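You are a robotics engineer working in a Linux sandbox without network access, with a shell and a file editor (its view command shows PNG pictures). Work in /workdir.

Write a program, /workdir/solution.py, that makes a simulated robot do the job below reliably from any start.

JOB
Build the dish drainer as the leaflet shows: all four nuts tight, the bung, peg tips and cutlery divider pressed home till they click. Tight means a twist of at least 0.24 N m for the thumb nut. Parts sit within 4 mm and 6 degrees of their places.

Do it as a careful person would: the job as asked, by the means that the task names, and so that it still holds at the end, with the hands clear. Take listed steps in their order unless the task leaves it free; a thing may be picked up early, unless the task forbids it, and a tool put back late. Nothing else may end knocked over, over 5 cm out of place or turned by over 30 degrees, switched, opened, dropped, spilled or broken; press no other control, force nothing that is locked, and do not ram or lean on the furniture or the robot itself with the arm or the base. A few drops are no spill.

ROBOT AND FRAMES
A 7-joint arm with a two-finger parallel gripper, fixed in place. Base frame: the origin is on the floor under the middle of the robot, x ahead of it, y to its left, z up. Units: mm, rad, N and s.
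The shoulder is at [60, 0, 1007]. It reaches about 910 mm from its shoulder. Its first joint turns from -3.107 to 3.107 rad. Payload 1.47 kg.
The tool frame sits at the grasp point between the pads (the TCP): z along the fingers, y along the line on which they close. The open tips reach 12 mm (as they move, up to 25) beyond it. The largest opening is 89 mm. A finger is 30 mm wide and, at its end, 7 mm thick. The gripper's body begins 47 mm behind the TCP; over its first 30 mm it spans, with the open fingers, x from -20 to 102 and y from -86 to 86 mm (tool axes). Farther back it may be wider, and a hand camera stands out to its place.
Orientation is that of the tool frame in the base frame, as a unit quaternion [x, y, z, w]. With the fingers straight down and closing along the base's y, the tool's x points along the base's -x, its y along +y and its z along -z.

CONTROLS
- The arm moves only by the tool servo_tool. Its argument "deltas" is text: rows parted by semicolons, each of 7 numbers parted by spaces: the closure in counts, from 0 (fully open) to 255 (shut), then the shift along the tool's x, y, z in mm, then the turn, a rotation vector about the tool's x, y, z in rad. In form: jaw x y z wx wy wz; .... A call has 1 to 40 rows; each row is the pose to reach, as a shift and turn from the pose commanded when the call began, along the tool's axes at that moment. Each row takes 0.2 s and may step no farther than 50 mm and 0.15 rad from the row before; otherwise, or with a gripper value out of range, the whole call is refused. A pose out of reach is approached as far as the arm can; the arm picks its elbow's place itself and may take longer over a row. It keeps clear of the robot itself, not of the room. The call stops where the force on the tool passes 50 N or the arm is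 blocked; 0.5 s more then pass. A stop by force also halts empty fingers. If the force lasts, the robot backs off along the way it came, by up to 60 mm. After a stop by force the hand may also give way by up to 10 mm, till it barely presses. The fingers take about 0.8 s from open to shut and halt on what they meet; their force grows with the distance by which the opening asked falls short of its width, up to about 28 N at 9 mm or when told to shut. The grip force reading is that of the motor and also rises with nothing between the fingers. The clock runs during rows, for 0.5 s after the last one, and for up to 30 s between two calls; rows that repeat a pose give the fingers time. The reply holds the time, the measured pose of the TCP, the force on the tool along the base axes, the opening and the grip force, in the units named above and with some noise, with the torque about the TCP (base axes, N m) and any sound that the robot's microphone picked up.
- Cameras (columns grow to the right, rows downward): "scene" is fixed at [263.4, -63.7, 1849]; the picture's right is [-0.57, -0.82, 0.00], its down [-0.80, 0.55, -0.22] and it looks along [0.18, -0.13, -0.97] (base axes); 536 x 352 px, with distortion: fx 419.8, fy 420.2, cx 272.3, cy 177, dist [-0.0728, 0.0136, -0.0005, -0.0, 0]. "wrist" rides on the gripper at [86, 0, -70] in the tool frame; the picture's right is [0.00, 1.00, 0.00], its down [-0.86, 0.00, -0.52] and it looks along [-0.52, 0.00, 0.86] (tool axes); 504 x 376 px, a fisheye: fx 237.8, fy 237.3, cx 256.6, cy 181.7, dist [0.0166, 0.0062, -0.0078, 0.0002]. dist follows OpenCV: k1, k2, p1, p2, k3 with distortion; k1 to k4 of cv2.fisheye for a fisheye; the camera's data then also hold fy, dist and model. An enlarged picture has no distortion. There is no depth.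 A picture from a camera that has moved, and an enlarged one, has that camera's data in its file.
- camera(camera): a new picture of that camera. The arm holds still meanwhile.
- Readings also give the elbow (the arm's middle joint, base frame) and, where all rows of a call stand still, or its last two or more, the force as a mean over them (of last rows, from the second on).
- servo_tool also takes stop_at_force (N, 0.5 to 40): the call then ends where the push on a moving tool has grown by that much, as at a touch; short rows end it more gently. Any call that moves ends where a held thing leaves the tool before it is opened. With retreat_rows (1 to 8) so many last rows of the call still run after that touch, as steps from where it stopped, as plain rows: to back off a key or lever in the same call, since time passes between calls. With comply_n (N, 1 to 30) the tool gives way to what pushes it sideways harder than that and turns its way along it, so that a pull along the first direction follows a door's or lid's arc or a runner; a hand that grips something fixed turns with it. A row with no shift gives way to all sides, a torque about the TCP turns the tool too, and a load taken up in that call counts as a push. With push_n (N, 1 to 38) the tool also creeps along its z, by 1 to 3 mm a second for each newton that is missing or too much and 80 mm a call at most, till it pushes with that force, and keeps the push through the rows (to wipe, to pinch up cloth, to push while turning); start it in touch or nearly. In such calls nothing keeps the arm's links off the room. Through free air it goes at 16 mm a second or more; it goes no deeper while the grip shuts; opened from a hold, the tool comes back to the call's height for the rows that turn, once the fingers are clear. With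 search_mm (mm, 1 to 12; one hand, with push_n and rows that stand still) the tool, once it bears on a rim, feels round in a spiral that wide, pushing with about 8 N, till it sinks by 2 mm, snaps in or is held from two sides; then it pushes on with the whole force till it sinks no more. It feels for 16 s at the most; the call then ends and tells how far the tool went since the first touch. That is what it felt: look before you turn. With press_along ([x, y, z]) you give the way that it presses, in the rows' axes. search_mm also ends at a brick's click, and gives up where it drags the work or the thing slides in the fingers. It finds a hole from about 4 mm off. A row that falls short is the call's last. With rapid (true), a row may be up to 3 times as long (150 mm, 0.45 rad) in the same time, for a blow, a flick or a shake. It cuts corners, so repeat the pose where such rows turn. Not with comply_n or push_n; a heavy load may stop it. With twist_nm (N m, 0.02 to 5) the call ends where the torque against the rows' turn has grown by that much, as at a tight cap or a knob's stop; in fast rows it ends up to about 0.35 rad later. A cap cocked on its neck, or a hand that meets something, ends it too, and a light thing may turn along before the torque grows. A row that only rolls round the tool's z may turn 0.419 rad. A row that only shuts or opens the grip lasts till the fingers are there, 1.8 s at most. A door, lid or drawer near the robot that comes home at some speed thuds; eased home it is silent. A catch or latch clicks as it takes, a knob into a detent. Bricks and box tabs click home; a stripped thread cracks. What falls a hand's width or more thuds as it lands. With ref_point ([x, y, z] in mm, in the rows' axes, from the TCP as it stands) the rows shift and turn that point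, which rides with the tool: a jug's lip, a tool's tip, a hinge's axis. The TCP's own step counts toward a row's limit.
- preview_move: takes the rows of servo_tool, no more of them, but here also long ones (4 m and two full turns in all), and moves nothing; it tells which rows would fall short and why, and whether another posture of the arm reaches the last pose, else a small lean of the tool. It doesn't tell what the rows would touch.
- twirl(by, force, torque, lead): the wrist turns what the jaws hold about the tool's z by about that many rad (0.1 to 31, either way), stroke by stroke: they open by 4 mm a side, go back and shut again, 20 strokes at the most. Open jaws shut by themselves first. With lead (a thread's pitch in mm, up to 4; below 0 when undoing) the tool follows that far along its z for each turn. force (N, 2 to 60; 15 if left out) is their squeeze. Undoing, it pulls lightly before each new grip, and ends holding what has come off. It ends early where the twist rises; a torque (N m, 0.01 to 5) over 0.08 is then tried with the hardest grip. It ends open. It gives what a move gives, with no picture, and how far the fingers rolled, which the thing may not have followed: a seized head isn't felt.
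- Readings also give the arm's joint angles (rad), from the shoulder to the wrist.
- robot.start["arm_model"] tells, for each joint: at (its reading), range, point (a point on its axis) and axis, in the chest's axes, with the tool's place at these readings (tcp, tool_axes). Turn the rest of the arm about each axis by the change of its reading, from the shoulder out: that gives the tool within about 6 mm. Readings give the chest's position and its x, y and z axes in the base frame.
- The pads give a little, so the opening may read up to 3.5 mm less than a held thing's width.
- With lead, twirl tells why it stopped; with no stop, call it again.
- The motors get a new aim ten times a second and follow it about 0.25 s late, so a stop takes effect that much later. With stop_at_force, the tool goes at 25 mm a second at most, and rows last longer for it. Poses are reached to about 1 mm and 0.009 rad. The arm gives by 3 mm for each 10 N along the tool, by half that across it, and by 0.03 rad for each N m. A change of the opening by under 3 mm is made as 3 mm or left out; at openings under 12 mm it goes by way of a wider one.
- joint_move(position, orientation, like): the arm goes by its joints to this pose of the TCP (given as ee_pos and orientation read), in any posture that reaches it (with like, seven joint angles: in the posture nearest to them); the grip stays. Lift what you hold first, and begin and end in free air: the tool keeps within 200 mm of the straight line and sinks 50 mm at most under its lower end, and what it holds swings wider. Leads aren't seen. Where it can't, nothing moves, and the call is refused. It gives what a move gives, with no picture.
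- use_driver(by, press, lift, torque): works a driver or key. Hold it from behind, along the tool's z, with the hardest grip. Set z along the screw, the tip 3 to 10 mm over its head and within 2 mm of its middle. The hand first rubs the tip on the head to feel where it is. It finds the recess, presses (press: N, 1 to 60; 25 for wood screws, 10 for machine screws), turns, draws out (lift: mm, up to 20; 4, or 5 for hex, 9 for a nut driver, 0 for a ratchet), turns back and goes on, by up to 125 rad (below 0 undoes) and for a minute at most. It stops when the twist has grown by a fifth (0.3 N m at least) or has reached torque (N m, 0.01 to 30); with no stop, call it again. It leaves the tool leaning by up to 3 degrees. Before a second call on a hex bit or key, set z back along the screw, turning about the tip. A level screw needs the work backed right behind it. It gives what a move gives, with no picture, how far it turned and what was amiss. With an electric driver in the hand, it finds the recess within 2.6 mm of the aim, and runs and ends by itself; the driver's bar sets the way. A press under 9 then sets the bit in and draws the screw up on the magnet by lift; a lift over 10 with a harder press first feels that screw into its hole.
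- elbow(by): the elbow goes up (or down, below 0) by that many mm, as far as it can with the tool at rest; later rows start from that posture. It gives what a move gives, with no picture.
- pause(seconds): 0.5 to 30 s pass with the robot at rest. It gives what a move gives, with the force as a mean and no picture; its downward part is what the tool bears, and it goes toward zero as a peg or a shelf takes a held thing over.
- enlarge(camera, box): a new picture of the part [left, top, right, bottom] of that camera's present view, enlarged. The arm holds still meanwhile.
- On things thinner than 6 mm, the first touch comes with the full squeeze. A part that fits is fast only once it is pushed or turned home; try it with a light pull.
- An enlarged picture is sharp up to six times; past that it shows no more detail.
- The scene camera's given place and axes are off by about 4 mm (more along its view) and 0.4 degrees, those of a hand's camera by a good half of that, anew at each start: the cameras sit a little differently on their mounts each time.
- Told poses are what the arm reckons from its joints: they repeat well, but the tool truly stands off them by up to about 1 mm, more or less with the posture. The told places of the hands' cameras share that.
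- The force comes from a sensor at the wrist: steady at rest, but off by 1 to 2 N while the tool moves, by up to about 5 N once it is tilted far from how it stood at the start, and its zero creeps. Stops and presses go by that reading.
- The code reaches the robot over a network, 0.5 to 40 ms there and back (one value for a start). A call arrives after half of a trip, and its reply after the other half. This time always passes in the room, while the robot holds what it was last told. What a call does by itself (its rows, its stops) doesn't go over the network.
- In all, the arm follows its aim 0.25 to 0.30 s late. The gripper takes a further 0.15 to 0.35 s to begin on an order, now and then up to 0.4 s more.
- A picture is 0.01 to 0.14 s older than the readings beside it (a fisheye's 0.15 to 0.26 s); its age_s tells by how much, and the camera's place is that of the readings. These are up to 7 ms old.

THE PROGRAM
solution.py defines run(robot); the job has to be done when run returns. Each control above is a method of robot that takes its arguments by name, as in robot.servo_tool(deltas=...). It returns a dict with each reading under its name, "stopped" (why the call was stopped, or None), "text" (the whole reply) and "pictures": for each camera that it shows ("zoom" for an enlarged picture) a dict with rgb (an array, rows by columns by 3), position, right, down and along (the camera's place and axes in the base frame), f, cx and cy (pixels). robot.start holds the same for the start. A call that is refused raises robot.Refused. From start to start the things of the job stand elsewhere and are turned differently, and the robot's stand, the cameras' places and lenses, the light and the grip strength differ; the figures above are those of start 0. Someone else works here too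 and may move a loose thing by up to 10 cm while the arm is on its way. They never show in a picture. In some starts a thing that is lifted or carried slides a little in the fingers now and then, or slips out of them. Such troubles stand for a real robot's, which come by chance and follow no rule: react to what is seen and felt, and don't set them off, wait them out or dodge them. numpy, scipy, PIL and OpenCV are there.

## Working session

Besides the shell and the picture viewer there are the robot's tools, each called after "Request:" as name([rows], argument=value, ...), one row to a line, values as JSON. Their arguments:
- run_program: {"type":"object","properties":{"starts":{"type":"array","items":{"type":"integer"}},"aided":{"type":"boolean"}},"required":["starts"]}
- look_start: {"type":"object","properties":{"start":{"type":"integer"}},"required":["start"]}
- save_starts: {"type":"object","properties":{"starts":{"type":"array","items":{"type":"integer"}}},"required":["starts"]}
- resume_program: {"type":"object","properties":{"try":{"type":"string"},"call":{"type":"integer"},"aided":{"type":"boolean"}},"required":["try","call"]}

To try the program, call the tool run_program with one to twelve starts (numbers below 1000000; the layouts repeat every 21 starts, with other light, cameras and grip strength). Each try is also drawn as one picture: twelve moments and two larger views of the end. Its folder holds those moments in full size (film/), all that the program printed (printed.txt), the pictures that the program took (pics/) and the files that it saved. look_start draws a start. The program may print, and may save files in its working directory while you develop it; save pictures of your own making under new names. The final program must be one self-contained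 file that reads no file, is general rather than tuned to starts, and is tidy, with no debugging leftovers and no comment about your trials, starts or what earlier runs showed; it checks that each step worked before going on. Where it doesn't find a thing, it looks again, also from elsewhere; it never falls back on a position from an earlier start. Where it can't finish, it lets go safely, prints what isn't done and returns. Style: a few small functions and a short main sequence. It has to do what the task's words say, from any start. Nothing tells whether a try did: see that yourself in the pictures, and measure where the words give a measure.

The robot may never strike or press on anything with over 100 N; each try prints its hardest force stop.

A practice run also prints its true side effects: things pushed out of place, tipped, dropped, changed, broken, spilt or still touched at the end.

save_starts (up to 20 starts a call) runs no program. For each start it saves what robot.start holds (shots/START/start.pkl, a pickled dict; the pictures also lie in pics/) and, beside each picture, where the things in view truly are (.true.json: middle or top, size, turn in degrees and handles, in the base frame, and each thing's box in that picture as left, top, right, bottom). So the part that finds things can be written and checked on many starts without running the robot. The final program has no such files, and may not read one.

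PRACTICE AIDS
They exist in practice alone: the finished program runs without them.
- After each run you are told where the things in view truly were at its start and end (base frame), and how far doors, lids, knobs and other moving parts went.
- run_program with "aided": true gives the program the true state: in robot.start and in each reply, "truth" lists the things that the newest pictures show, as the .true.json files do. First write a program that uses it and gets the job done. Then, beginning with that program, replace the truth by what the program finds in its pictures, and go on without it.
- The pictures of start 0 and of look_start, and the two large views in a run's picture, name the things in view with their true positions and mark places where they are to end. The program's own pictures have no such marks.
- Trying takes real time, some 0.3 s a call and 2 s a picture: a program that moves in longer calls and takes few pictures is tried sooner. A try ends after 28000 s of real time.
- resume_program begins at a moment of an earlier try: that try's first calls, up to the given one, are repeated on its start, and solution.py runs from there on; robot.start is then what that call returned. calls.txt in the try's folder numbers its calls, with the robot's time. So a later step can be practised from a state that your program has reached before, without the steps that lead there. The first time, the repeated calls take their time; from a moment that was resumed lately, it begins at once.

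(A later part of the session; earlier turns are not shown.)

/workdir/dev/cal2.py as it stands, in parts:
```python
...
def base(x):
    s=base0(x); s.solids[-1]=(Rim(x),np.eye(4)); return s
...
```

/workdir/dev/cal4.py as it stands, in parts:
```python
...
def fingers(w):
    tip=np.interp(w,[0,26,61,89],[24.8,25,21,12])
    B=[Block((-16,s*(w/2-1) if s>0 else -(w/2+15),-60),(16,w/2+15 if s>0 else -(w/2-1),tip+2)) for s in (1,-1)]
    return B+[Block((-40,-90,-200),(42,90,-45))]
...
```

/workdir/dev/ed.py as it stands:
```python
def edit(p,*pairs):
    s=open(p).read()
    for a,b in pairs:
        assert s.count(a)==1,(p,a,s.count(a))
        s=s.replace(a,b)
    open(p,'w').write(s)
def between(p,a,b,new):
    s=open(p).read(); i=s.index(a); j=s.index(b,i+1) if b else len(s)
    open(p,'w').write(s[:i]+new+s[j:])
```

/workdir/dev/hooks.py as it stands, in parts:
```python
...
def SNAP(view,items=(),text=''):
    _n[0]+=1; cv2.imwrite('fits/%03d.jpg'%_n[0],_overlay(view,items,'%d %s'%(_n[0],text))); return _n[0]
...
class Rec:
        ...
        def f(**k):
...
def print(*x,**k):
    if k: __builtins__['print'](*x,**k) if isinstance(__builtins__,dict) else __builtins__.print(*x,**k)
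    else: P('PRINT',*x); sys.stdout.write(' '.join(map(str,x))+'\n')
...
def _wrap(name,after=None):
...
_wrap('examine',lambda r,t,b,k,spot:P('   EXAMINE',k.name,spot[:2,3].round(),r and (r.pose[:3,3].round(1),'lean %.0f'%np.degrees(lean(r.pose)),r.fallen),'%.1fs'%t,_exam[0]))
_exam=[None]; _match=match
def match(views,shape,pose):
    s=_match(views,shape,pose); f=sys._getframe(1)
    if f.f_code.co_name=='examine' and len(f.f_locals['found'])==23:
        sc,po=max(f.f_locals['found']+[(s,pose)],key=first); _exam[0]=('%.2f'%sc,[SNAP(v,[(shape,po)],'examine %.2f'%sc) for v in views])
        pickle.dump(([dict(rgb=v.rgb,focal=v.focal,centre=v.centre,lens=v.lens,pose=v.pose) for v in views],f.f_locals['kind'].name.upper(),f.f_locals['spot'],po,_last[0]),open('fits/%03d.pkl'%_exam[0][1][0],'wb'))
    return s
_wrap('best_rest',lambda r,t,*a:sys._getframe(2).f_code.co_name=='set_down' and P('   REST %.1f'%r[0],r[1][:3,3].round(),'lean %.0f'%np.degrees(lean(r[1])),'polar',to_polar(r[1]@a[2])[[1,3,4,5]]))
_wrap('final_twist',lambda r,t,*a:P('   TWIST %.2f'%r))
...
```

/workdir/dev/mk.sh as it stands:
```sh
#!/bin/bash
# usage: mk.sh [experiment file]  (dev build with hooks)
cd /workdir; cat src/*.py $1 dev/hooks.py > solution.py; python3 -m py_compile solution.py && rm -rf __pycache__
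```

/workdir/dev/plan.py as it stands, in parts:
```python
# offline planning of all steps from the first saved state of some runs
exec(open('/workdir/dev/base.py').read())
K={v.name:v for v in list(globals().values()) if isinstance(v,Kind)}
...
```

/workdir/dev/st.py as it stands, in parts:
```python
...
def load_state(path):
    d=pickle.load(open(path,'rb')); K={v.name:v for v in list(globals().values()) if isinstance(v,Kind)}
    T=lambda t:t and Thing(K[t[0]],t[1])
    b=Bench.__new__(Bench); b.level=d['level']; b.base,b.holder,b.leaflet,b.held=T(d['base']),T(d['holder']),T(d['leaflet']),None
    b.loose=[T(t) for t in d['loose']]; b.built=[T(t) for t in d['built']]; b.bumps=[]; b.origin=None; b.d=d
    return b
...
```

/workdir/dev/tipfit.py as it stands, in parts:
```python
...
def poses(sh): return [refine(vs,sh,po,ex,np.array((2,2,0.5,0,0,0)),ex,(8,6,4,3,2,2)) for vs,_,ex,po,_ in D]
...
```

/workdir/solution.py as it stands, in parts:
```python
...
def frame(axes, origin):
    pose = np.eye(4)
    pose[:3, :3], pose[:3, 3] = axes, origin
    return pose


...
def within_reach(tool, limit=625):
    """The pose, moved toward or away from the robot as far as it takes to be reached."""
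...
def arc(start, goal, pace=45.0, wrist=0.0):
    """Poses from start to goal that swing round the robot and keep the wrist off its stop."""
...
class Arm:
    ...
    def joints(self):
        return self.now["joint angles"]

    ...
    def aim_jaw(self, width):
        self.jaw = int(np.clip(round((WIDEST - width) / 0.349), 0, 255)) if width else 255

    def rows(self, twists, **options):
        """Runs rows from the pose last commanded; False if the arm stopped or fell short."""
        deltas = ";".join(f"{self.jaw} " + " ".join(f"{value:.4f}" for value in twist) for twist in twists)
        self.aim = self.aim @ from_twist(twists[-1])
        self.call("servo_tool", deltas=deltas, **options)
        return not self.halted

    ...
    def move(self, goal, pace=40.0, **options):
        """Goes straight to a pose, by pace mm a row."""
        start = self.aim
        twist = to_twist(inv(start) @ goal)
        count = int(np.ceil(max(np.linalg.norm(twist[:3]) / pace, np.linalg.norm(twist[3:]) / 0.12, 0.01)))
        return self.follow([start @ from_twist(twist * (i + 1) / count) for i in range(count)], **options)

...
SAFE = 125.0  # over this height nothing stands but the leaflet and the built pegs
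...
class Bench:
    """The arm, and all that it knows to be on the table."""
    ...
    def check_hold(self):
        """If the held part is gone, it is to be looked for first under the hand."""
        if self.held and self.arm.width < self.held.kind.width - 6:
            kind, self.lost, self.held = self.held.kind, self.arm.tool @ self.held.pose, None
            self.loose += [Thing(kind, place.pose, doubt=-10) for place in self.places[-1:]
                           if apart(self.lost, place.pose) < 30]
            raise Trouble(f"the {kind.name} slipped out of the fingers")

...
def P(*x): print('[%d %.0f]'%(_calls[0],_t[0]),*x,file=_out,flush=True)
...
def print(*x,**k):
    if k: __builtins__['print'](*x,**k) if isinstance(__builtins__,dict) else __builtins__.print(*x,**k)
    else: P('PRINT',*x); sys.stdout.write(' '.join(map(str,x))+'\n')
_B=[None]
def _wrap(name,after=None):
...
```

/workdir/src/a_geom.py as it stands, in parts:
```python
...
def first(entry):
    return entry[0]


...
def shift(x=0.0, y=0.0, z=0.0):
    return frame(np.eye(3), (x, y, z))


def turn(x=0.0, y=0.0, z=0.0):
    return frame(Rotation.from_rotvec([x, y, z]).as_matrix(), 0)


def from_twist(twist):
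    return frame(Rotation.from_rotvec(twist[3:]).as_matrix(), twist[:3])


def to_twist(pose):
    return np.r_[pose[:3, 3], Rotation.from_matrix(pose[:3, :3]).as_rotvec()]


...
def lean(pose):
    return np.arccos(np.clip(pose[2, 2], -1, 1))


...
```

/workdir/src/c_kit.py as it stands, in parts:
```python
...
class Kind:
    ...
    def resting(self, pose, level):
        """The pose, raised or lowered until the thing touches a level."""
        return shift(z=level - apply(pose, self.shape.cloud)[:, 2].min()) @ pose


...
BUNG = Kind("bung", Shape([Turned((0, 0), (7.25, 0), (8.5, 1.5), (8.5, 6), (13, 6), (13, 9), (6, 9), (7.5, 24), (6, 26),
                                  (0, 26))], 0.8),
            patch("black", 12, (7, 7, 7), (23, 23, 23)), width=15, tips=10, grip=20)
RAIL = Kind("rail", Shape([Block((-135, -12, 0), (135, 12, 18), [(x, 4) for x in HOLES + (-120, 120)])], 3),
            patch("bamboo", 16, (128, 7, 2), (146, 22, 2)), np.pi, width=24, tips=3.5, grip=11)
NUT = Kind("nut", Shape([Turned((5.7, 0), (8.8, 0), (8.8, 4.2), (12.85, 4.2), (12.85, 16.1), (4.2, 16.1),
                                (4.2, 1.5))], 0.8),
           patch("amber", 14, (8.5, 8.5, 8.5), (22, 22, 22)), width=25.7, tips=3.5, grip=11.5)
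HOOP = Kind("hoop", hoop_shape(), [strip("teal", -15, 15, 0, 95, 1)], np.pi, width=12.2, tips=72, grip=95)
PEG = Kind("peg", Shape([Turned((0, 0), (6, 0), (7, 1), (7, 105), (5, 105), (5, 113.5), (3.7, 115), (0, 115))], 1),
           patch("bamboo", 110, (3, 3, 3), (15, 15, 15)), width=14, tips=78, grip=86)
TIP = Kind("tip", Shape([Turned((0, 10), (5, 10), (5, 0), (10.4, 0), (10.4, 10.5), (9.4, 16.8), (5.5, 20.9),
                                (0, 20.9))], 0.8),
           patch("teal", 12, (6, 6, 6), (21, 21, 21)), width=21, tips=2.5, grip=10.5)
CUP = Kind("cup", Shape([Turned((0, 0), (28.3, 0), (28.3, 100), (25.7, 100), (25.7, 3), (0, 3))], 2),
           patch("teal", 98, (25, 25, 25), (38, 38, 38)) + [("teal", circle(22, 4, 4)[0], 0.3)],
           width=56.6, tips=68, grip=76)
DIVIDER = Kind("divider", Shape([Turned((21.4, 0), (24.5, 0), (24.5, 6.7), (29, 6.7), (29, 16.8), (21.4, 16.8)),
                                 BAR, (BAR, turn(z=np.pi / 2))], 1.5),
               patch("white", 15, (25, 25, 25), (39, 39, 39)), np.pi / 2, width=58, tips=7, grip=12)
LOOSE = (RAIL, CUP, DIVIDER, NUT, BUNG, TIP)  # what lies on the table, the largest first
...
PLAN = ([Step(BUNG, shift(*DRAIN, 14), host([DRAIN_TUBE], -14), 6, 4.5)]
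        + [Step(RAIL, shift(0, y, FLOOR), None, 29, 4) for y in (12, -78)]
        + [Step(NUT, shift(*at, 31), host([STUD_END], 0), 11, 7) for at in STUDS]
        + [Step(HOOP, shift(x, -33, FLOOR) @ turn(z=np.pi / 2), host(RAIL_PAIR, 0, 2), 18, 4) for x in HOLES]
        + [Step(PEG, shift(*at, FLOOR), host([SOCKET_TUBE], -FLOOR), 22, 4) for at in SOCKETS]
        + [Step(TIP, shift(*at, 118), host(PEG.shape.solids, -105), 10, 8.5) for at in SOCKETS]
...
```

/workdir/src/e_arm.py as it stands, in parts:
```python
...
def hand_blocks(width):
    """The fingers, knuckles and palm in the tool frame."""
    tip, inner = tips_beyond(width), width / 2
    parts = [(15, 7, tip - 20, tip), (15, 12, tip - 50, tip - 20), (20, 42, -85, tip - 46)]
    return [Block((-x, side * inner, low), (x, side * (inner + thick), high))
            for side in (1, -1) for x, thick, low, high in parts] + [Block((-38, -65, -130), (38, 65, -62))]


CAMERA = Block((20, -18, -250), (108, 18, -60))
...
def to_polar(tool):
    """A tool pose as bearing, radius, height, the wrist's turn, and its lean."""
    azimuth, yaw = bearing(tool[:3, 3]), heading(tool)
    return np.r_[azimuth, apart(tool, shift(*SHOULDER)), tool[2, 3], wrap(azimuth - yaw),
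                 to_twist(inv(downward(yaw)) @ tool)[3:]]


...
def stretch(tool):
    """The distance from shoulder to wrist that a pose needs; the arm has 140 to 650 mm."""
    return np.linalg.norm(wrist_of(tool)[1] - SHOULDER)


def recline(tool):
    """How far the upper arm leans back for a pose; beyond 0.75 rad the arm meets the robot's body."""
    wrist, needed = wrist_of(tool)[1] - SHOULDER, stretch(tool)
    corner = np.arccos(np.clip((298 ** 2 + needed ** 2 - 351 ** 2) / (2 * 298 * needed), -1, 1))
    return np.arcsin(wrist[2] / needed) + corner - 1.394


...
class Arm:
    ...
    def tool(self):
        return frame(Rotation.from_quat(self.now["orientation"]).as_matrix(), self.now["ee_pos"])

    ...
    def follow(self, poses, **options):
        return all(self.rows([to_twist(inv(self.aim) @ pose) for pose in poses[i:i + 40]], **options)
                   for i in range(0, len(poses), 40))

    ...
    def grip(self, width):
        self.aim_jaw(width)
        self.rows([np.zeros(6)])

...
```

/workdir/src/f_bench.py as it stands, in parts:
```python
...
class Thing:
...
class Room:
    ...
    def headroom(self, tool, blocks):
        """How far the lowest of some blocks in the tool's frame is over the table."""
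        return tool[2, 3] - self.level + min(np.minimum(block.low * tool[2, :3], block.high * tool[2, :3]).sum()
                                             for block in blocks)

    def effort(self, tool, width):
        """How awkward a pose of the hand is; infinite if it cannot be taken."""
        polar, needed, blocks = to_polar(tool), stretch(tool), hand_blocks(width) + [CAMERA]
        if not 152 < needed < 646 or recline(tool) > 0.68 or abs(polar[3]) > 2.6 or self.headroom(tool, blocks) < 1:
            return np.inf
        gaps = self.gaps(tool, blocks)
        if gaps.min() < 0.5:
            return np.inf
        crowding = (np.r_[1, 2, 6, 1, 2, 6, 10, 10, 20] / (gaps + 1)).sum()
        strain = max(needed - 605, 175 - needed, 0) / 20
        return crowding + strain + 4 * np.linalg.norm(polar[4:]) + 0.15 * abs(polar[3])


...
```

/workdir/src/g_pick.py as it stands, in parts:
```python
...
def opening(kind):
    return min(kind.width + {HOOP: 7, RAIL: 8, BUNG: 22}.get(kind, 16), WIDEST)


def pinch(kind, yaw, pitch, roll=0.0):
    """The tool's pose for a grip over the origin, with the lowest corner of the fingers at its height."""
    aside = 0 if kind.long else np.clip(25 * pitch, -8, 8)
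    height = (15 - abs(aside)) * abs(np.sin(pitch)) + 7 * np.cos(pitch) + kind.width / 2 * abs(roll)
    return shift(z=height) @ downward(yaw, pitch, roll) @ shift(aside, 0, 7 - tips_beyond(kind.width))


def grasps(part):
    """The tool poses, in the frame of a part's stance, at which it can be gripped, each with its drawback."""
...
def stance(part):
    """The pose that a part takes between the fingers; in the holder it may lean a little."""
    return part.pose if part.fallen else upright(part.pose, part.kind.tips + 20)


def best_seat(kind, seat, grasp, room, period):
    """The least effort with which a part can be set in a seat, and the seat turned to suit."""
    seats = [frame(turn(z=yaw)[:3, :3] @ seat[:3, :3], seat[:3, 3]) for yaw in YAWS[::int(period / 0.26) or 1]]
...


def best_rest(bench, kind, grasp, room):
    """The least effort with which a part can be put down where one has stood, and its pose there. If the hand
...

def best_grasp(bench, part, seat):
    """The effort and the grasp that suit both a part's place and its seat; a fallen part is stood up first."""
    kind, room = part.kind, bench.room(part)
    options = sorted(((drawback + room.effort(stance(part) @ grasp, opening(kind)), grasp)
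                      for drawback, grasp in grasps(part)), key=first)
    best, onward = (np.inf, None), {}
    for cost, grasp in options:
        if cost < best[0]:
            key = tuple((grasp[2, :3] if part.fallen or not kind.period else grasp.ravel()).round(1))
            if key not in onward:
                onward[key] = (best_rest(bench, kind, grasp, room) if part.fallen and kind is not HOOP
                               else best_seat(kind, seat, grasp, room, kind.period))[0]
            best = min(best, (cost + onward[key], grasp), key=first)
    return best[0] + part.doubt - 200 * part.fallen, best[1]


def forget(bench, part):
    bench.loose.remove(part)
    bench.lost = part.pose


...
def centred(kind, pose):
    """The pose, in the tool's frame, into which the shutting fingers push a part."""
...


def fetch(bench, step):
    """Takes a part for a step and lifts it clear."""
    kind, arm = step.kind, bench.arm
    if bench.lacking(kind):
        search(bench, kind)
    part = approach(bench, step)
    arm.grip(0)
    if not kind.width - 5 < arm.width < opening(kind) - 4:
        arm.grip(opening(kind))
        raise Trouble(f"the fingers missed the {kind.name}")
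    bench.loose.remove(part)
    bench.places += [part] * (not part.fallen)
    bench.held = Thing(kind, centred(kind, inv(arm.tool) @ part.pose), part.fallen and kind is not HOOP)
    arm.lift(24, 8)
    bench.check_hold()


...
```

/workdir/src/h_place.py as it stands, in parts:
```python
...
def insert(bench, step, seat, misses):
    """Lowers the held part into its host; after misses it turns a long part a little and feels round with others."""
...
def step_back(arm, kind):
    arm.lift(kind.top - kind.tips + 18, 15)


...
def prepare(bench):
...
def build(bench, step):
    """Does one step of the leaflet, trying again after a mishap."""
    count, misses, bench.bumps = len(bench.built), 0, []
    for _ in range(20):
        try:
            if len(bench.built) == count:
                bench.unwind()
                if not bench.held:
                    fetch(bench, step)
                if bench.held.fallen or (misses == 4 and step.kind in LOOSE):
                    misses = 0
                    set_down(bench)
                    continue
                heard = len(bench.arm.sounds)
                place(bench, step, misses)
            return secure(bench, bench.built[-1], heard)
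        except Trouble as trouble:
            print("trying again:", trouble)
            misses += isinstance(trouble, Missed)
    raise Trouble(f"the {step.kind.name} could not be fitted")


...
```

```bash
cd /workdir; cat > /tmp/e.py <<'EOF'
import sys; sys.path.insert(0,'/workdir/dev')
from ed import *
between('/workdir/src/g_pick.py','def best_grasp','def forget','''def swing(pose, share):
    """The pose of a hoop that has been swung up about its feet by a share of its lean."""
    return pose @ turn(x=-share * np.arctan2(pose[2, 1], pose[2, 2]))


def lies_over(part):
    return part.kind is HOOP and lean(part.pose) > 0.35


def onward(bench, part, seat, grasp, room):
    """The least effort with which a part goes on from a grasp; a fallen one may have to be stood up first."""
    if lies_over(part):
        return room.effort(swing(part.pose, 0.65) @ grasp, opening(HOOP))
    direct = best_seat(part.kind, seat, grasp, room, part.kind.period)[0]
    return min(direct, 20 + best_rest(bench, part.kind, grasp, room)[0]) if part.fallen else direct


def best_grasp(bench, part, seat):
    """The effort and the grasp that suit both a part's place and its seat."""
    kind, room = part.kind, bench.room(part)
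    options = sorted(((drawback + room.effort(stance(part) @ grasp, opening(kind)), grasp)
                      for drawback, grasp in grasps(part)), key=first)
    best, later = (np.inf, None), {}
    for cost, grasp in options:
        if cost < best[0]:
            key = tuple((grasp.ravel() if kind.period else grasp[2, :3]).round(1))
            if key not in later:
                later[key] = onward(bench, part, seat, grasp, room)
            best = min(best, (cost + later[key], grasp), key=first)
    return best[0] + part.doubt - 200 * part.fallen, best[1]


''')
edit('/workdir/src/g_pick.py',
('''    bench.held = Thing(kind, centred(kind, inv(arm.tool) @ part.pose), part.fallen and kind is not HOOP)
''','''    bench.held = Thing(kind, centred(kind, inv(arm.tool) @ part.pose))
    if lies_over(part):
        stand_up(bench)
'''),
('''def fetch(bench, step):''','''def stand_up(bench):
    """Swings the held hoop up about its feet: first in a firm grip, then loosely between the fingers."""
    arm, held = bench.arm, bench.held
    lying = arm.tool @ held.pose
    arm.follow([swing(lying, share) @ inv(held.pose) for share in np.linspace(0.05, 0.65, 13)])
    arm.grip(HOOP.width + 4)
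    start = inv(held.pose)
    ends = [shift(z=HOOP.tips) @ pinch(HOOP, yaw, 0) for yaw in (0, np.pi)]
    end = max(ends, key=lambda grasp: grasp[:3, 0] @ start[:3, 0])
    sleeve = shift(z=HOOP.grip)
    slip = to_twist(inv(sleeve) @ end @ inv(start) @ sleeve)
    arm.follow([swing(lying, 0.65 + 0.35 * share) @ sleeve @ from_twist(share * slip) @ inv(sleeve) @ start
                for share in np.linspace(0.05, 1, 20)])
    arm.grip(0)
    held.pose = inv(end)


def fetch(bench, step):'''))
edit('/workdir/src/h_place.py',
("if bench.held.fallen or (misses == 4 and step.kind in LOOSE):","if misses == 4 and step.kind in LOOSE:"))
edit('/workdir/src/f_bench.py',
('''        polar, needed, blocks = to_polar(tool), stretch(tool), hand_blocks(width) + [CAMERA]
        if not 152 < needed < 646 or recline(tool) > 0.68 or abs(polar[3]) > 2.6 or self.headroom(tool, blocks) < 1:
            return np.inf
        gaps = self.gaps(tool, blocks)
        if gaps.min() < 0.5:
''','''        if tool[2, 2] > -0.45 or not 152 < stretch(tool) < 646 or recline(tool) > 0.68:
            return np.inf
        polar, needed, blocks = to_polar(tool), stretch(tool), hand_blocks(width) + [CAMERA]
        if abs(polar[3]) > 2.6 or self.headroom(tool, blocks) < 1:
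            return np.inf
        gaps = self.gaps(tool, blocks)
        if gaps.min() < 0.5:
'''))
edit('/workdir/dev/hooks.py',("f.f_code.co_name=='examine' and len(f.f_locals['found'])==23:","False:"),
("_exam=[None]; _match=match","""_any=any_pose
def any_pose(views,kind,point,level):
    sc,po=_any(views,kind,point,level); _exam[0]=('%.2f'%sc,[SNAP(v,[(kind.shape,po)],'examine %.2f'%sc) for v in views])
    pickle.dump(([dict(rgb=v.rgb,focal=v.focal,centre=v.centre,lens=v.lens,pose=v.pose) for v in views],kind.name.upper(),shift(*point),po,_last[0]),open('fits/%03d.pkl'%_exam[0][1][0],'wb'))
    return sc,po
_exam=[None]; _match=match"""))
between('/workdir/dev/hooks.py',"_exam=[None]; _match=match","_wrap('best_rest'","_exam=[None]\n")
EOF
python3 /tmp/e.py; cat > /tmp/t1.py <<'EOF'
import sys; sys.path.insert(0,'/workdir/dev')
from st import *
b=load_state('/workdir/runs/022_start20/state_311.pkl'); b0=load_state('/workdir/runs/022_start20/state_29.pkl')
b.loose=[p for p in b.loose if not(p.kind is NUT and p.pose[0,3]<300)]
for kind,step in ((NUT,PLAN[6]),(TIP,PLAN[15]),(BUNG,PLAN[0]),(DIVIDER,PLAN[-1]),(CUP,PLAN[-2]),(PEG,PLAN[12]),(HOOP,PLAN[7]),(RAIL,PLAN[1])):
  b.places=[t for t in b0.loose if t.kind is RAIL]
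  if kind in (BUNG,RAIL): b.built=[]
  for tilt in (np.pi,np.pi/2):
    if tilt>2 and kind in (PEG,HOOP): continue
    p=Thing(kind,kind.resting(shift(500,210,0)@turn(z=0.7)@turn(x=tilt)@inv(kind.middle),b.level),True)
    t=time.time(); c,g=best_grasp(b,p,b.base.pose@step.seat); t=time.time()-t
    if g is None: print(kind.name,tilt,'none'); continue
    c1,se=best_seat(kind,b.base.pose@step.seat,g,b.room(p),kind.period)
    c2,r=best_rest(b,kind,g,b.room(p))
    print(kind.name,round(tilt,1),'%.0f'%(c+200),to_polar(p.pose@g)[[1,3,4,5]],'direct %.0f'%c1,'->',r is not None and ('%.0f'%c2,round(np.degrees(lean(r))),to_polar(r@g)[[4,5]]),'%.1fs'%t)
EOF
python3 /tmp/t1.py
```

```text
nut 3.1 73 [477.55   0.54  -0.     1.05] direct inf -> ('46', 90, array([ 0.  , -0.52])) 1.4s
nut 1.6 11 [490.86  -1.85   0.     0.9 ] direct 5 -> ('18', 17, array([ 0.  , -0.37])) 2.6s
tip 3.1 79 [477.55   0.54  -0.     1.05] direct inf -> ('53', 90, array([ 0.  , -0.52])) 1.5s
tip 1.6 10 [488.47  -1.83   0.     0.6 ] direct 6 -> ('31', 17, array([ 0.  , -0.67])) 2.5s
bung 3.1 74 [477.55   0.54  -0.     1.05] direct inf -> ('47', 90, array([ 0.  , -0.52])) 1.3s
bung 1.6 12 [492.57  -1.86  -0.     1.05] direct 5 -> ('4', 0, array([ 0.  , -0.52])) 2.4s
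divider 3.1 60 [488.22   0.01   0.    -0.55] direct inf -> ('36', 90, array([0.  , 1.02])) 14.2s
divider 1.6 10 [488.64   1.31   0.    -0.55] direct 6 -> ('20', 17, array([-0.  ,  0.72])) 2.1s
cup 3.1 60 [478.95   0.01   0.     1.05] direct inf -> ('34', 90, array([ 0.  , -0.52])) 1.3s
cup 1.6 10 [494.97   1.26   0.    -0.55] direct 6 -> ('6', 0, array([-0.  ,  1.02])) 2.2s
peg 1.6 10 [496.59  -1.89   0.     0.6 ] direct 6 -> ('6', 0, array([ 0.  , -0.97])) 2.0s
hoop 1.6 9 [484.95  -0.26  -0.     0.15] direct inf -> ('182', 90, array([0., 0.])) 0.0s
rail 3.1 124 [487.54  -0.25   0.     0.  ] direct inf -> ('102', 180, array([ 0., -0.])) 0.1s
rail 1.6 124 [488.05  -0.26   0.     0.  ] direct inf -> ('102', 90, array([ 0., -0.])) 0.1s
```

```bash
cd /workdir; cat > dev/x2.py <<'EOF'

# ---- experiment: drop each part once on its way
import zlib
_bring0=bring; _dropped=set(); _rng=[None]
STEPS=[0,1,2,3,4,7,8,9,12,13,15,16,18,19]
def bring(bench,step):
    i=PLAN.index(step)
    if i not in _dropped and i not in (2,):
        _dropped.add(i); arm=bench.arm; r=_rng[0]
        seat=best_seat(step.kind,bench.base.pose@step.seat,inv(bench.held.pose),bench.room(),step.kind.period)[1]
        goal=within_reach(shift(z=150)@seat@inv(bench.held.pose),635); f=r.uniform(-0.6,0.8); h=SAFE+(20 if i>3 else 0)
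        if f<0: arm.move(within_reach(shift(z=r.uniform(20,h-24))@arm.aim,635))
        else:
            arm.move(within_reach(shift(z=h-24)@arm.aim,635)); poses=arc(arm.aim,frame(goal[:3,:3],np.r_[goal[:2,3],arm.aim[2,3]]),wrist=arm.joints[6]); arm.follow(poses[:1+int(f*len(poses))])
        P('DROP',step.kind.name,(arm.tool@bench.held.pose)[:3,3].round())
        arm.aim_jaw(arm.width+5); arm.rows([np.r_[r.uniform(-5,5,2),0,0,0,0]*k for k in (1,2,3)]); arm.grip(0)
        if arm.width>step.kind.width-6: P('NOT DROPPED')
        bench.check_hold()
    return _bring0(bench,step)
_secure0=secure
def secure(bench,part,heard):
    if part.kind is NUT:
        part.pose=shift(z=6)@part.pose; return step_back(bench.arm,NUT)
    return _secure0(bench,part,heard)
_build0=build
def run(robot):
    bench=Bench(robot); _rng[0]=np.random.default_rng(zlib.crc32(robot.start['pictures']['wrist']['rgb'].tobytes()))
    prepare(bench); failed=0
    for i in STEPS:
        step=PLAN[i]
        try: build(bench,step); P('DONE',step.kind.name)
        except Trouble as t:
            P('FAILED',step.kind.name,t); failed+=1
            if bench.held: bench.held=None; bench.arm.grip(60)
            bench.built.append(Thing(step.kind,step.seat))
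            if failed>2: break
EOF
sed -i 's/    for _ in range(20):\n        try/X/' src/h_place.py; dev/mk.sh dev/x2.py; python3 - <<'EOF'
s=open('/workdir/solution.py').read()
s=s.replace("    for _ in range(20):\n        try:","    for _ in range(9):\n        try:").replace("; sys.stdout.write(' '.join(map(str,x))+'\\n')","")
open('/workdir/solution.py','w').write(s)
EOF
grep -n "range(9)" solution.py
```

```text
1704:    for _ in range(9):
```

Request:
run_program(starts=[21,23,26,33])

```text
start 21: the program ran to its end; ended at 1613 s after 916 calls; force stops 0; side effects: dr tip0 on the floor; dr nut0 is still touched; picture: runs/025_start21/film.png
truly, at the start (base frame, mm): dish drainer base middle [542.0, -187.0, 761.0], turned -86.0 degrees; bamboo rail middle [521.0, 47.0, 749.0], turned 11.0 degrees; bamboo rail middle [595.0, 145.0, 749.0], turned 177.0 degrees; plate hoop middle [490.0, -449.0, 795.0], turned -91.0 degrees; plate hoop middle [490.0, -485.0, 795.0], turned -91.0 degrees; plate hoop middle [489.0, -521.0, 795.0], turned -91.0 degrees; plate hoop middle [489.0, -553.0, 795.0], turned -91.0 degrees; plate hoop middle [488.0, -593.0, 795.0], turned -91.0 degrees; glass peg middle [590.0, -461.0, 801.0], turned -91.0 degrees; glass peg middle [589.0, -521.0, 801.0], turned -91.0 degrees; glass peg middle [588.0, -581.0, 801.0], turned -91.0 degrees; cutlery cup middle [586.0, 233.0, 790.0], turned -13.0 degrees; drain bung middle [273.0, -30.0, 753.0], turned 136.0 degrees; thumb nut middle [339.0, -70.0, 748.0], turned -116.0 degrees; thumb nut middle [329.0, -369.0, 748.0], turned -27.0 degrees; thumb nut middle [328.0, -174.0, 748.0], turned -103.0 degrees
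truly, at the end (base frame, mm): dish drainer base middle [327.0, -129.0, 761.0], turned -111.0 degrees; bamboo rail middle [550.0, 11.0, 752.0], turned -9.0 degrees; bamboo rail middle [595.0, 145.0, 749.0], turned 177.0 degrees; plate hoop middle [490.0, -449.0, 795.0], turned -91.0 degrees; plate hoop middle [490.0, -485.0, 795.0], turned -91.0 degrees; plate hoop middle [489.0, -521.0, 795.0], turned -91.0 degrees; plate hoop middle [489.0, -553.0, 795.0], turned -91.0 degrees; plate hoop middle [488.0, -593.0, 795.0], turned -91.0 degrees; glass peg middle [590.0, -461.0, 801.0], turned -91.0 degrees; glass peg middle [589.0, -521.0, 801.0], turned -91.0 degrees; glass peg middle [588.0, -581.0, 801.0], turned -91.0 degrees; cutlery cup middle [586.0, 233.0, 790.0], turned -13.0 degrees; thumb nut middle [329.0, -369.0, 748.0], turned -27.0 degrees; thumb nut middle [288.0, -312.0, 748.0], turned -131.0 degrees; peg tip middle [719.0, -416.0, 750.0], turned -7.0 degrees; peg tip middle [280.0, -546.0, 750.0], turned 100.0 degrees

start 23: the program ran to its end; ended at 1172 s after 703 calls; force stops 0; side effects: dr bung on the floor; picture: runs/025_start23/film.png
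truly, at the start (base frame, mm): dish drainer base middle [530.0, -153.0, 761.0], turned -86.0 degrees; bamboo rail middle [523.0, 65.0, 749.0], turned 179.0 degrees; bamboo rail middle [529.0, 131.0, 749.0], turned 3.0 degrees; plate hoop middle [482.0, -431.0, 795.0], turned -84.0 degrees; plate hoop middle [486.0, -466.0, 795.0], turned -84.0 degrees; plate hoop middle [490.0, -502.0, 795.0], turned -84.0 degrees; plate hoop middle [493.0, -533.0, 795.0], turned -84.0 degrees; plate hoop middle [497.0, -574.0, 795.0], turned -84.0 degrees; glass peg middle [583.0, -430.0, 801.0], turned -84.0 degrees; glass peg middle [589.0, -489.0, 801.0], turned -84.0 degrees; glass peg middle [595.0, -549.0, 801.0], turned -84.0 degrees; cutlery cup middle [505.0, 305.0, 790.0], turned -157.0 degrees; drain bung middle [373.0, -148.0, 753.0], turned -84.0 degrees; thumb nut middle [314.0, 155.0, 748.0], turned -136.0 degrees; thumb nut middle [365.0, -434.0, 748.0], turned -35.0 degrees; thumb nut middle [359.0, -265.0, 748.0], turned 164.0 degrees
truly, at the end (base frame, mm): dish drainer base middle [461.0, -157.0, 769.0], turned -103.0 degrees; bamboo rail middle [478.0, -159.0, 790.0], turned 79.0 degrees; bamboo rail middle [347.0, -73.0, 771.0], turned -2.0 degrees; plate hoop middle [482.0, -431.0, 795.0], turned -84.0 degrees; plate hoop middle [486.0, -466.0, 795.0], turned -84.0 degrees; plate hoop middle [490.0, -502.0, 795.0], turned -84.0 degrees; plate hoop middle [493.0, -533.0, 795.0], turned -84.0 degrees; plate hoop middle [497.0, -574.0, 795.0], turned -84.0 degrees; glass peg middle [583.0, -430.0, 801.0], turned -84.0 degrees; glass peg middle [589.0, -489.0, 801.0], turned -84.0 degrees; glass peg middle [595.0, -549.0, 801.0], turned -84.0 degrees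; cutlery cup middle [505.0, 305.0, 790.0], turned -157.0 degrees; thumb nut middle [314.0, 155.0, 748.0], turned -136.0 degrees; thumb nut middle [365.0, -434.0, 748.0], turned -35.0 degrees; thumb nut middle [325.0, -315.0, 748.0], turned 175.0 degrees; peg tip middle [534.0, -664.0, 750.0], turned -65.0 degrees

start 26: the program ran to its end; ended at 1576 s after 1086 calls; force stops 0; side effects: dr hoop2 on the floor; dr hoop2 was dropped, not set down; dr nut3 was dropped, not set down; dr cup was dropped, not set down; dr nut2 was dropped, not set down; dr hoop4 was dropped, not set down; picture: runs/025_start26/film.png
truly, at the start (base frame, mm): dish drainer base middle [534.0, 296.0, 761.0], turned -52.0 degrees; bamboo rail middle [308.0, 372.0, 749.0], turned 52.0 degrees; bamboo rail middle [269.0, 431.0, 749.0], turned 46.0 degrees; plate hoop middle [618.0, 64.0, 795.0], turned -49.0 degrees; plate hoop middle [642.0, 37.0, 795.0], turned -49.0 degrees; plate hoop middle [665.0, 9.0, 795.0], turned -49.0 degrees; plate hoop middle [686.0, -14.0, 795.0], turned -49.0 degrees; plate hoop middle [712.0, -45.0, 795.0], turned -49.0 degrees; glass peg middle [700.0, 122.0, 801.0], turned -49.0 degrees; glass peg middle [739.0, 76.0, 801.0], turned -49.0 degrees; glass peg middle [779.0, 31.0, 801.0], turned -49.0 degrees; cutlery cup middle [327.0, 584.0, 790.0], turned -145.0 degrees; drain bung middle [463.0, 73.0, 753.0], turned -95.0 degrees; thumb nut middle [176.0, 435.0, 748.0], turned -132.0 degrees; thumb nut middle [393.0, 163.0, 748.0], turned -83.0 degrees; thumb nut middle [574.0, -64.0, 748.0], turned -113.0 degrees
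truly, at the end (base frame, mm): dish drainer base middle [535.0, 294.0, 761.0], turned -51.0 degrees; bamboo rail middle [474.0, 246.0, 762.0], turned -51.0 degrees; bamboo rail middle [544.0, 302.0, 762.0], turned -51.0 degrees; plate hoop middle [465.0, 261.0, 771.0], turned -56.0 degrees; plate hoop middle [464.0, 330.0, 804.0], turned -52.0 degrees; plate hoop middle [321.0, -369.0, 5.0], turned 99.0 degrees; plate hoop middle [485.0, 304.0, 804.0], turned -51.0 degrees; plate hoop middle [733.0, -81.0, 759.0], turned 131.0 degrees; glass peg middle [520.0, 432.0, 810.0], turned -22.0 degrees; glass peg middle [769.0, 291.0, 747.0], turned 61.0 degrees; glass peg middle [565.0, 376.0, 810.0], turned 174.0 degrees; cutlery cup middle [680.0, 351.0, 768.0], turned -130.0 degrees; thumb nut middle [176.0, 435.0, 748.0], turned -132.0 degrees; thumb nut middle [619.0, 207.0, 783.0], turned -109.0 degrees; thumb nut middle [621.0, 2.0, 770.0], turned -30.0 degrees; thumb nut middle [469.0, 395.0, 783.0], turned 60.0 degrees

start 33: the program ran to its end; ended at 1758 s after 1107 calls; force stops 0; side effects: dr nut0 on the floor; dr hoop0 was dropped, not set down; dr nut0 was dropped, not set down; dr hoop4 was dropped, not set down; dr nut3 was dropped, not set down; picture: runs/025_start33/film.png
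truly, at the start (base frame, mm): dish drainer base middle [473.0, 411.0, 761.0], turned -53.0 degrees; bamboo rail middle [246.0, 495.0, 749.0], turned -143.0 degrees; bamboo rail middle [226.0, 629.0, 749.0], turned 56.0 degrees; plate hoop middle [597.0, 155.0, 795.0], turned -42.0 degrees; plate hoop middle [623.0, 131.0, 795.0], turned -42.0 degrees; plate hoop middle [650.0, 107.0, 795.0], turned -42.0 degrees; plate hoop middle [673.0, 86.0, 795.0], turned -42.0 degrees; plate hoop middle [703.0, 58.0, 795.0], turned -42.0 degrees; glass peg middle [671.0, 223.0, 801.0], turned -42.0 degrees; glass peg middle [716.0, 182.0, 801.0], turned -42.0 degrees; glass peg middle [760.0, 142.0, 801.0], turned -42.0 degrees; cutlery cup middle [20.0, 637.0, 790.0], turned 66.0 degrees; drain bung middle [503.0, 50.0, 753.0], turned -8.0 degrees; thumb nut middle [258.0, 363.0, 748.0], turned -63.0 degrees; thumb nut middle [470.0, 176.0, 748.0], turned 123.0 degrees; thumb nut middle [381.0, 229.0, 748.0], turned 155.0 degrees
truly, at the end (base frame, mm): dish drainer base middle [473.0, 410.0, 761.0], turned -53.0 degrees; bamboo rail middle [483.0, 418.0, 762.0], turned -53.0 degrees; bamboo rail middle [411.0, 363.0, 762.0], turned 127.0 degrees; plate hoop middle [879.0, 294.0, 745.0], turned 155.0 degrees; plate hoop middle [405.0, 448.0, 804.0], turned -53.0 degrees; plate hoop middle [545.0, 107.0, 757.0], turned -169.0 degrees; plate hoop middle [426.0, 420.0, 804.0], turned -53.0 degrees; plate hoop middle [592.0, 213.0, 754.0], turned -177.0 degrees; glass peg middle [508.0, 496.0, 811.0], turned -135.0 degrees; glass peg middle [462.0, 549.0, 810.0], turned -169.0 degrees; glass peg middle [760.0, 142.0, 801.0], turned -42.0 degrees; cutlery cup middle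 [20.0, 637.0, 790.0], turned 66.0 degrees; drain bung middle [497.0, 32.0, 751.0], turned -52.0 degrees; thumb nut middle [470.0, 176.0, 748.0], turned 123.0 degrees; thumb nut middle [411.0, 514.0, 783.0], turned 177.0 degrees; thumb nut middle [555.0, 321.0, 783.0], turned -26.0 degrees
```

```bash
cd /workdir; for s in 21 23; do echo == $s; grep -E 'PRINT|DROP|DONE|FAILED|EXAMINE|REST|end$|Error' runs/025_start$s/out.txt | sed -e 's/trying again: //' -e 's/array//' -e 's/PRINT//' | cut -c1-130 | head -48; done
```

```text
== 21
[40 75] DROP bung [279. -30. 834.]
[42 78]  the bung slipped out of the fingers
[60 101]    EXAMINE bung [303.  37.] None 13.3s ('0.29', [14, 15])
[68 120]    EXAMINE bung [309.  58.] None 12.5s ('0.33', [16, 17])
[76 140]    EXAMINE bung [ 255. -125.] None 15.2s ('0.19', [18, 19])
[84 160]    EXAMINE bung [263.  70.] None 13.6s ('0.22', [20, 21])
[92 180]    EXAMINE bung [412.   8.] None 13.6s ('0.30', [22, 23])
[92 180]  no bung is to be seen
[119 230]    EXAMINE bung [ 514. -204.] None 13.2s ('0.38', [30, 31])
[127 248]    EXAMINE bung [ 521. -223.] None 13.7s ('0.36', [32, 33])
[135 267]    EXAMINE bung [ 620. -208.] (([ 619. , -207.8,  779.9]), 'lean 173', True) 11.9s ('0.54', [34, 35])
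[148 296]    REST 44.1 [274. -30. 753.] lean 90 polar [215.96   0.39   0.    -0.45]
[150 299]  the bung slipped out of the fingers
[172 331]    EXAMINE bung [246. 313.] None 15.3s ('0.26', [45, 46])
[172 331]  the bung is not as it was
[186 365]    EXAMINE bung [310.  74.] None 13.1s ('0.28', [49, 50])
[194 384]    EXAMINE bung [300.  41.] None 13.3s ('0.36', [51, 52])
[202 403]    EXAMINE bung [342. -20.] None 14.3s ('0.21', [53, 54])
[210 423]    EXAMINE bung [540.   4.] None 14.4s ('0.26', [55, 56])
[218 443]    EXAMINE bung [550.  -4.] None 14.0s ('0.26', [57, 58])
[218 443]  no bung is to be seen
[245 492]    EXAMINE bung [ 551. -212.] None 15.0s ('0.30', [65, 66])
[253 511]    EXAMINE bung [626. -56.] (([624.1, -57.5, 780.3]), 'lean 177', True) 13.3s ('0.52', [67, 68])
[265 538]    REST 57.0 [274. -30. 753.] lean 90 polar [215.99   1.68   0.    -0.71]
[268 545]  the bung slipped out of the fingers
[289 571]    EXAMINE bung [ 291. -130.] None 14.0s ('0.44', [78, 79])
[289 571]  the bung is not as it was
[310 611]    EXAMINE bung [ 291. -130.] None 13.8s ('0.43', [84, 85])
[310 611]  the bung is not as it was
[331 650]    EXAMINE bung [ 291. -130.] None 13.8s ('0.44', [90, 91])
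[331 650]  the bung is not as it was
[331 650] FAILED bung the bung could not be fitted
[344 679] DROP rail [533.  17. 865.]
[346 682]  the rail slipped out of the fingers
[361 695]    EXAMINE rail [545.  12.] (([552.2,  22.4, 752.3]), 'lean 90', True) 8.3s ('0.81', [96, 97])
[361 695]  the rail is not as it was
[371 715]  the fingers missed the rail
[382 727]  the fingers missed the rail
[394 740]  the fingers missed the rail
[405 752]  the fingers missed the rail
[405 752]  the rail is out of reach or hemmed in
[427 778]    EXAMINE rail [543.   5.] (([549.1,  -2.4, 752.3]), 'lean 90', True) 8.3s ('0.81', [110, 111])
[427 778]  the rail is not as it was
[438 799]  the fingers missed the rail
[438 799] FAILED rail the rail could not be fitted
[453 821]    EXAMINE rail [ 434. -548.] None 8.7s ('0.46', [116, 117])
[462 840]    EXAMINE rail [278. 512.] None 8.0s ('0.48', [118, 119])
[470 859]    EXAMINE rail [ 458. -564.] None 9.1s ('0.33', [120, 121])
== 23
[40 80] DROP bung [ 371. -148.  848.]
[42 82]  the bung slipped out of the fingers
[60 105]    EXAMINE bung [ 492. -170.] None 15.6s ('0.29', [14, 15])
[68 126]    EXAMINE bung [ 326. -296.] None 13.7s ('0.35', [16, 17])
[76 146]    EXAMINE bung [ 338. -300.] None 13.4s ('0.38', [18, 19])
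[84 165]    EXAMINE bung [ 222. -100.] None 14.3s ('0.22', [20, 21])
[92 186]    EXAMINE bung [210. -92.] None 14.4s ('0.23', [22, 23])
[92 186]  no bung is to be seen
[120 246]    EXAMINE bung [ 500. -174.] None 13.8s ('0.36', [30, 31])
[128 265]    EXAMINE bung [ 606. -174.] (([ 607.2, -173.6,  753.2]), 'lean 0', True) 10.9s ('0.50', [32, 33])
[146 300]  the bung slipped out of the fingers
[160 317]    EXAMINE bung [ 426. -164.] None 15.8s ('0.37', [39, 40])
[168 339]    EXAMINE bung [ 534. -192.] (([ 528.7, -199.5,  759.5]), 'lean 2', True) 14.3s ('0.55', [41, 42])
[183 371]    EXAMINE bung [ 529. -199.] (([ 528.8, -199.4,  759.1]), 'lean 2', True) 14.4s ('0.54', [45, 46])
[183 371]  the bung is not as it was
[198 402]    EXAMINE bung [ 529. -199.] (([ 529.3, -199.9,  759. ]), 'lean 5', True) 14.1s ('0.55', [49, 50])
[198 402]  the bung is not as it was
[213 440]    EXAMINE bung [ 529. -198.] None 13.8s ('0.49', [53, 54])
[213 440]  the bung is not as it was
[227 472]    EXAMINE bung [ 532. -196.] None 14.2s ('0.50', [57, 58])
[235 492]    EXAMINE bung [ 572. -223.] None 14.9s ('0.29', [59, 60])
[243 512]    EXAMINE bung [ 567. -245.] None 14.1s ('0.29', [61, 62])
[251 532]    EXAMINE bung [ 563. -261.] None 13.7s ('0.30', [63, 64])
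[259 550]    EXAMINE bung [ 547. -125.] (([ 544.1, -128.7,  780.4]), 'lean 160', True) 14.2s ('0.52', [65, 66])
[274 583]    EXAMINE bung [ 547. -123.] (([ 545. , -129.6,  754.3]), 'lean 4', True) 14.4s ('0.54', [69, 70])
[274 583]  the bung is not as it was
[289 623]    EXAMINE bung [ 544. -128.] (([ 543.7, -128.8,  781.3]), 'lean 158', True) 14.4s ('0.52', [73, 74])
[289 623]  the bung is not as it was
[304 655]    EXAMINE bung [ 547. -122.] (([ 545. , -130. ,  754.2]), 'lean 5', True) 14.2s ('0.53', [77, 78])
[304 655]  the bung is not as it was
[304 655] FAILED bung the bung could not be fitted
[315 682] DROP rail [529. 130. 808.]
[317 684]  the rail slipped out of the fingers
[349 725]  the rail did not go in
[359 734]  the rail did not go in
[369 743]  the rail did not go in
[380 752]  the rail did not go in
[382 754]    REST 2.0 [529. 130. 740.] lean 0 polar [486.82   0.21  -0.    -0.02]
[415 796]  the rail did not go in
[426 806]  the rail did not go in
[436 815]  the rail did not go in
[436 815] FAILED rail the rail could not be fitted
[460 846]  the rail did not go in
[491 884]  the base does not show clearly
[521 924]  the base does not show clearly
[551 965]  the base does not show clearly
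[581 1006]  the base does not show clearly
[611 1046]  the base does not show clearly
```

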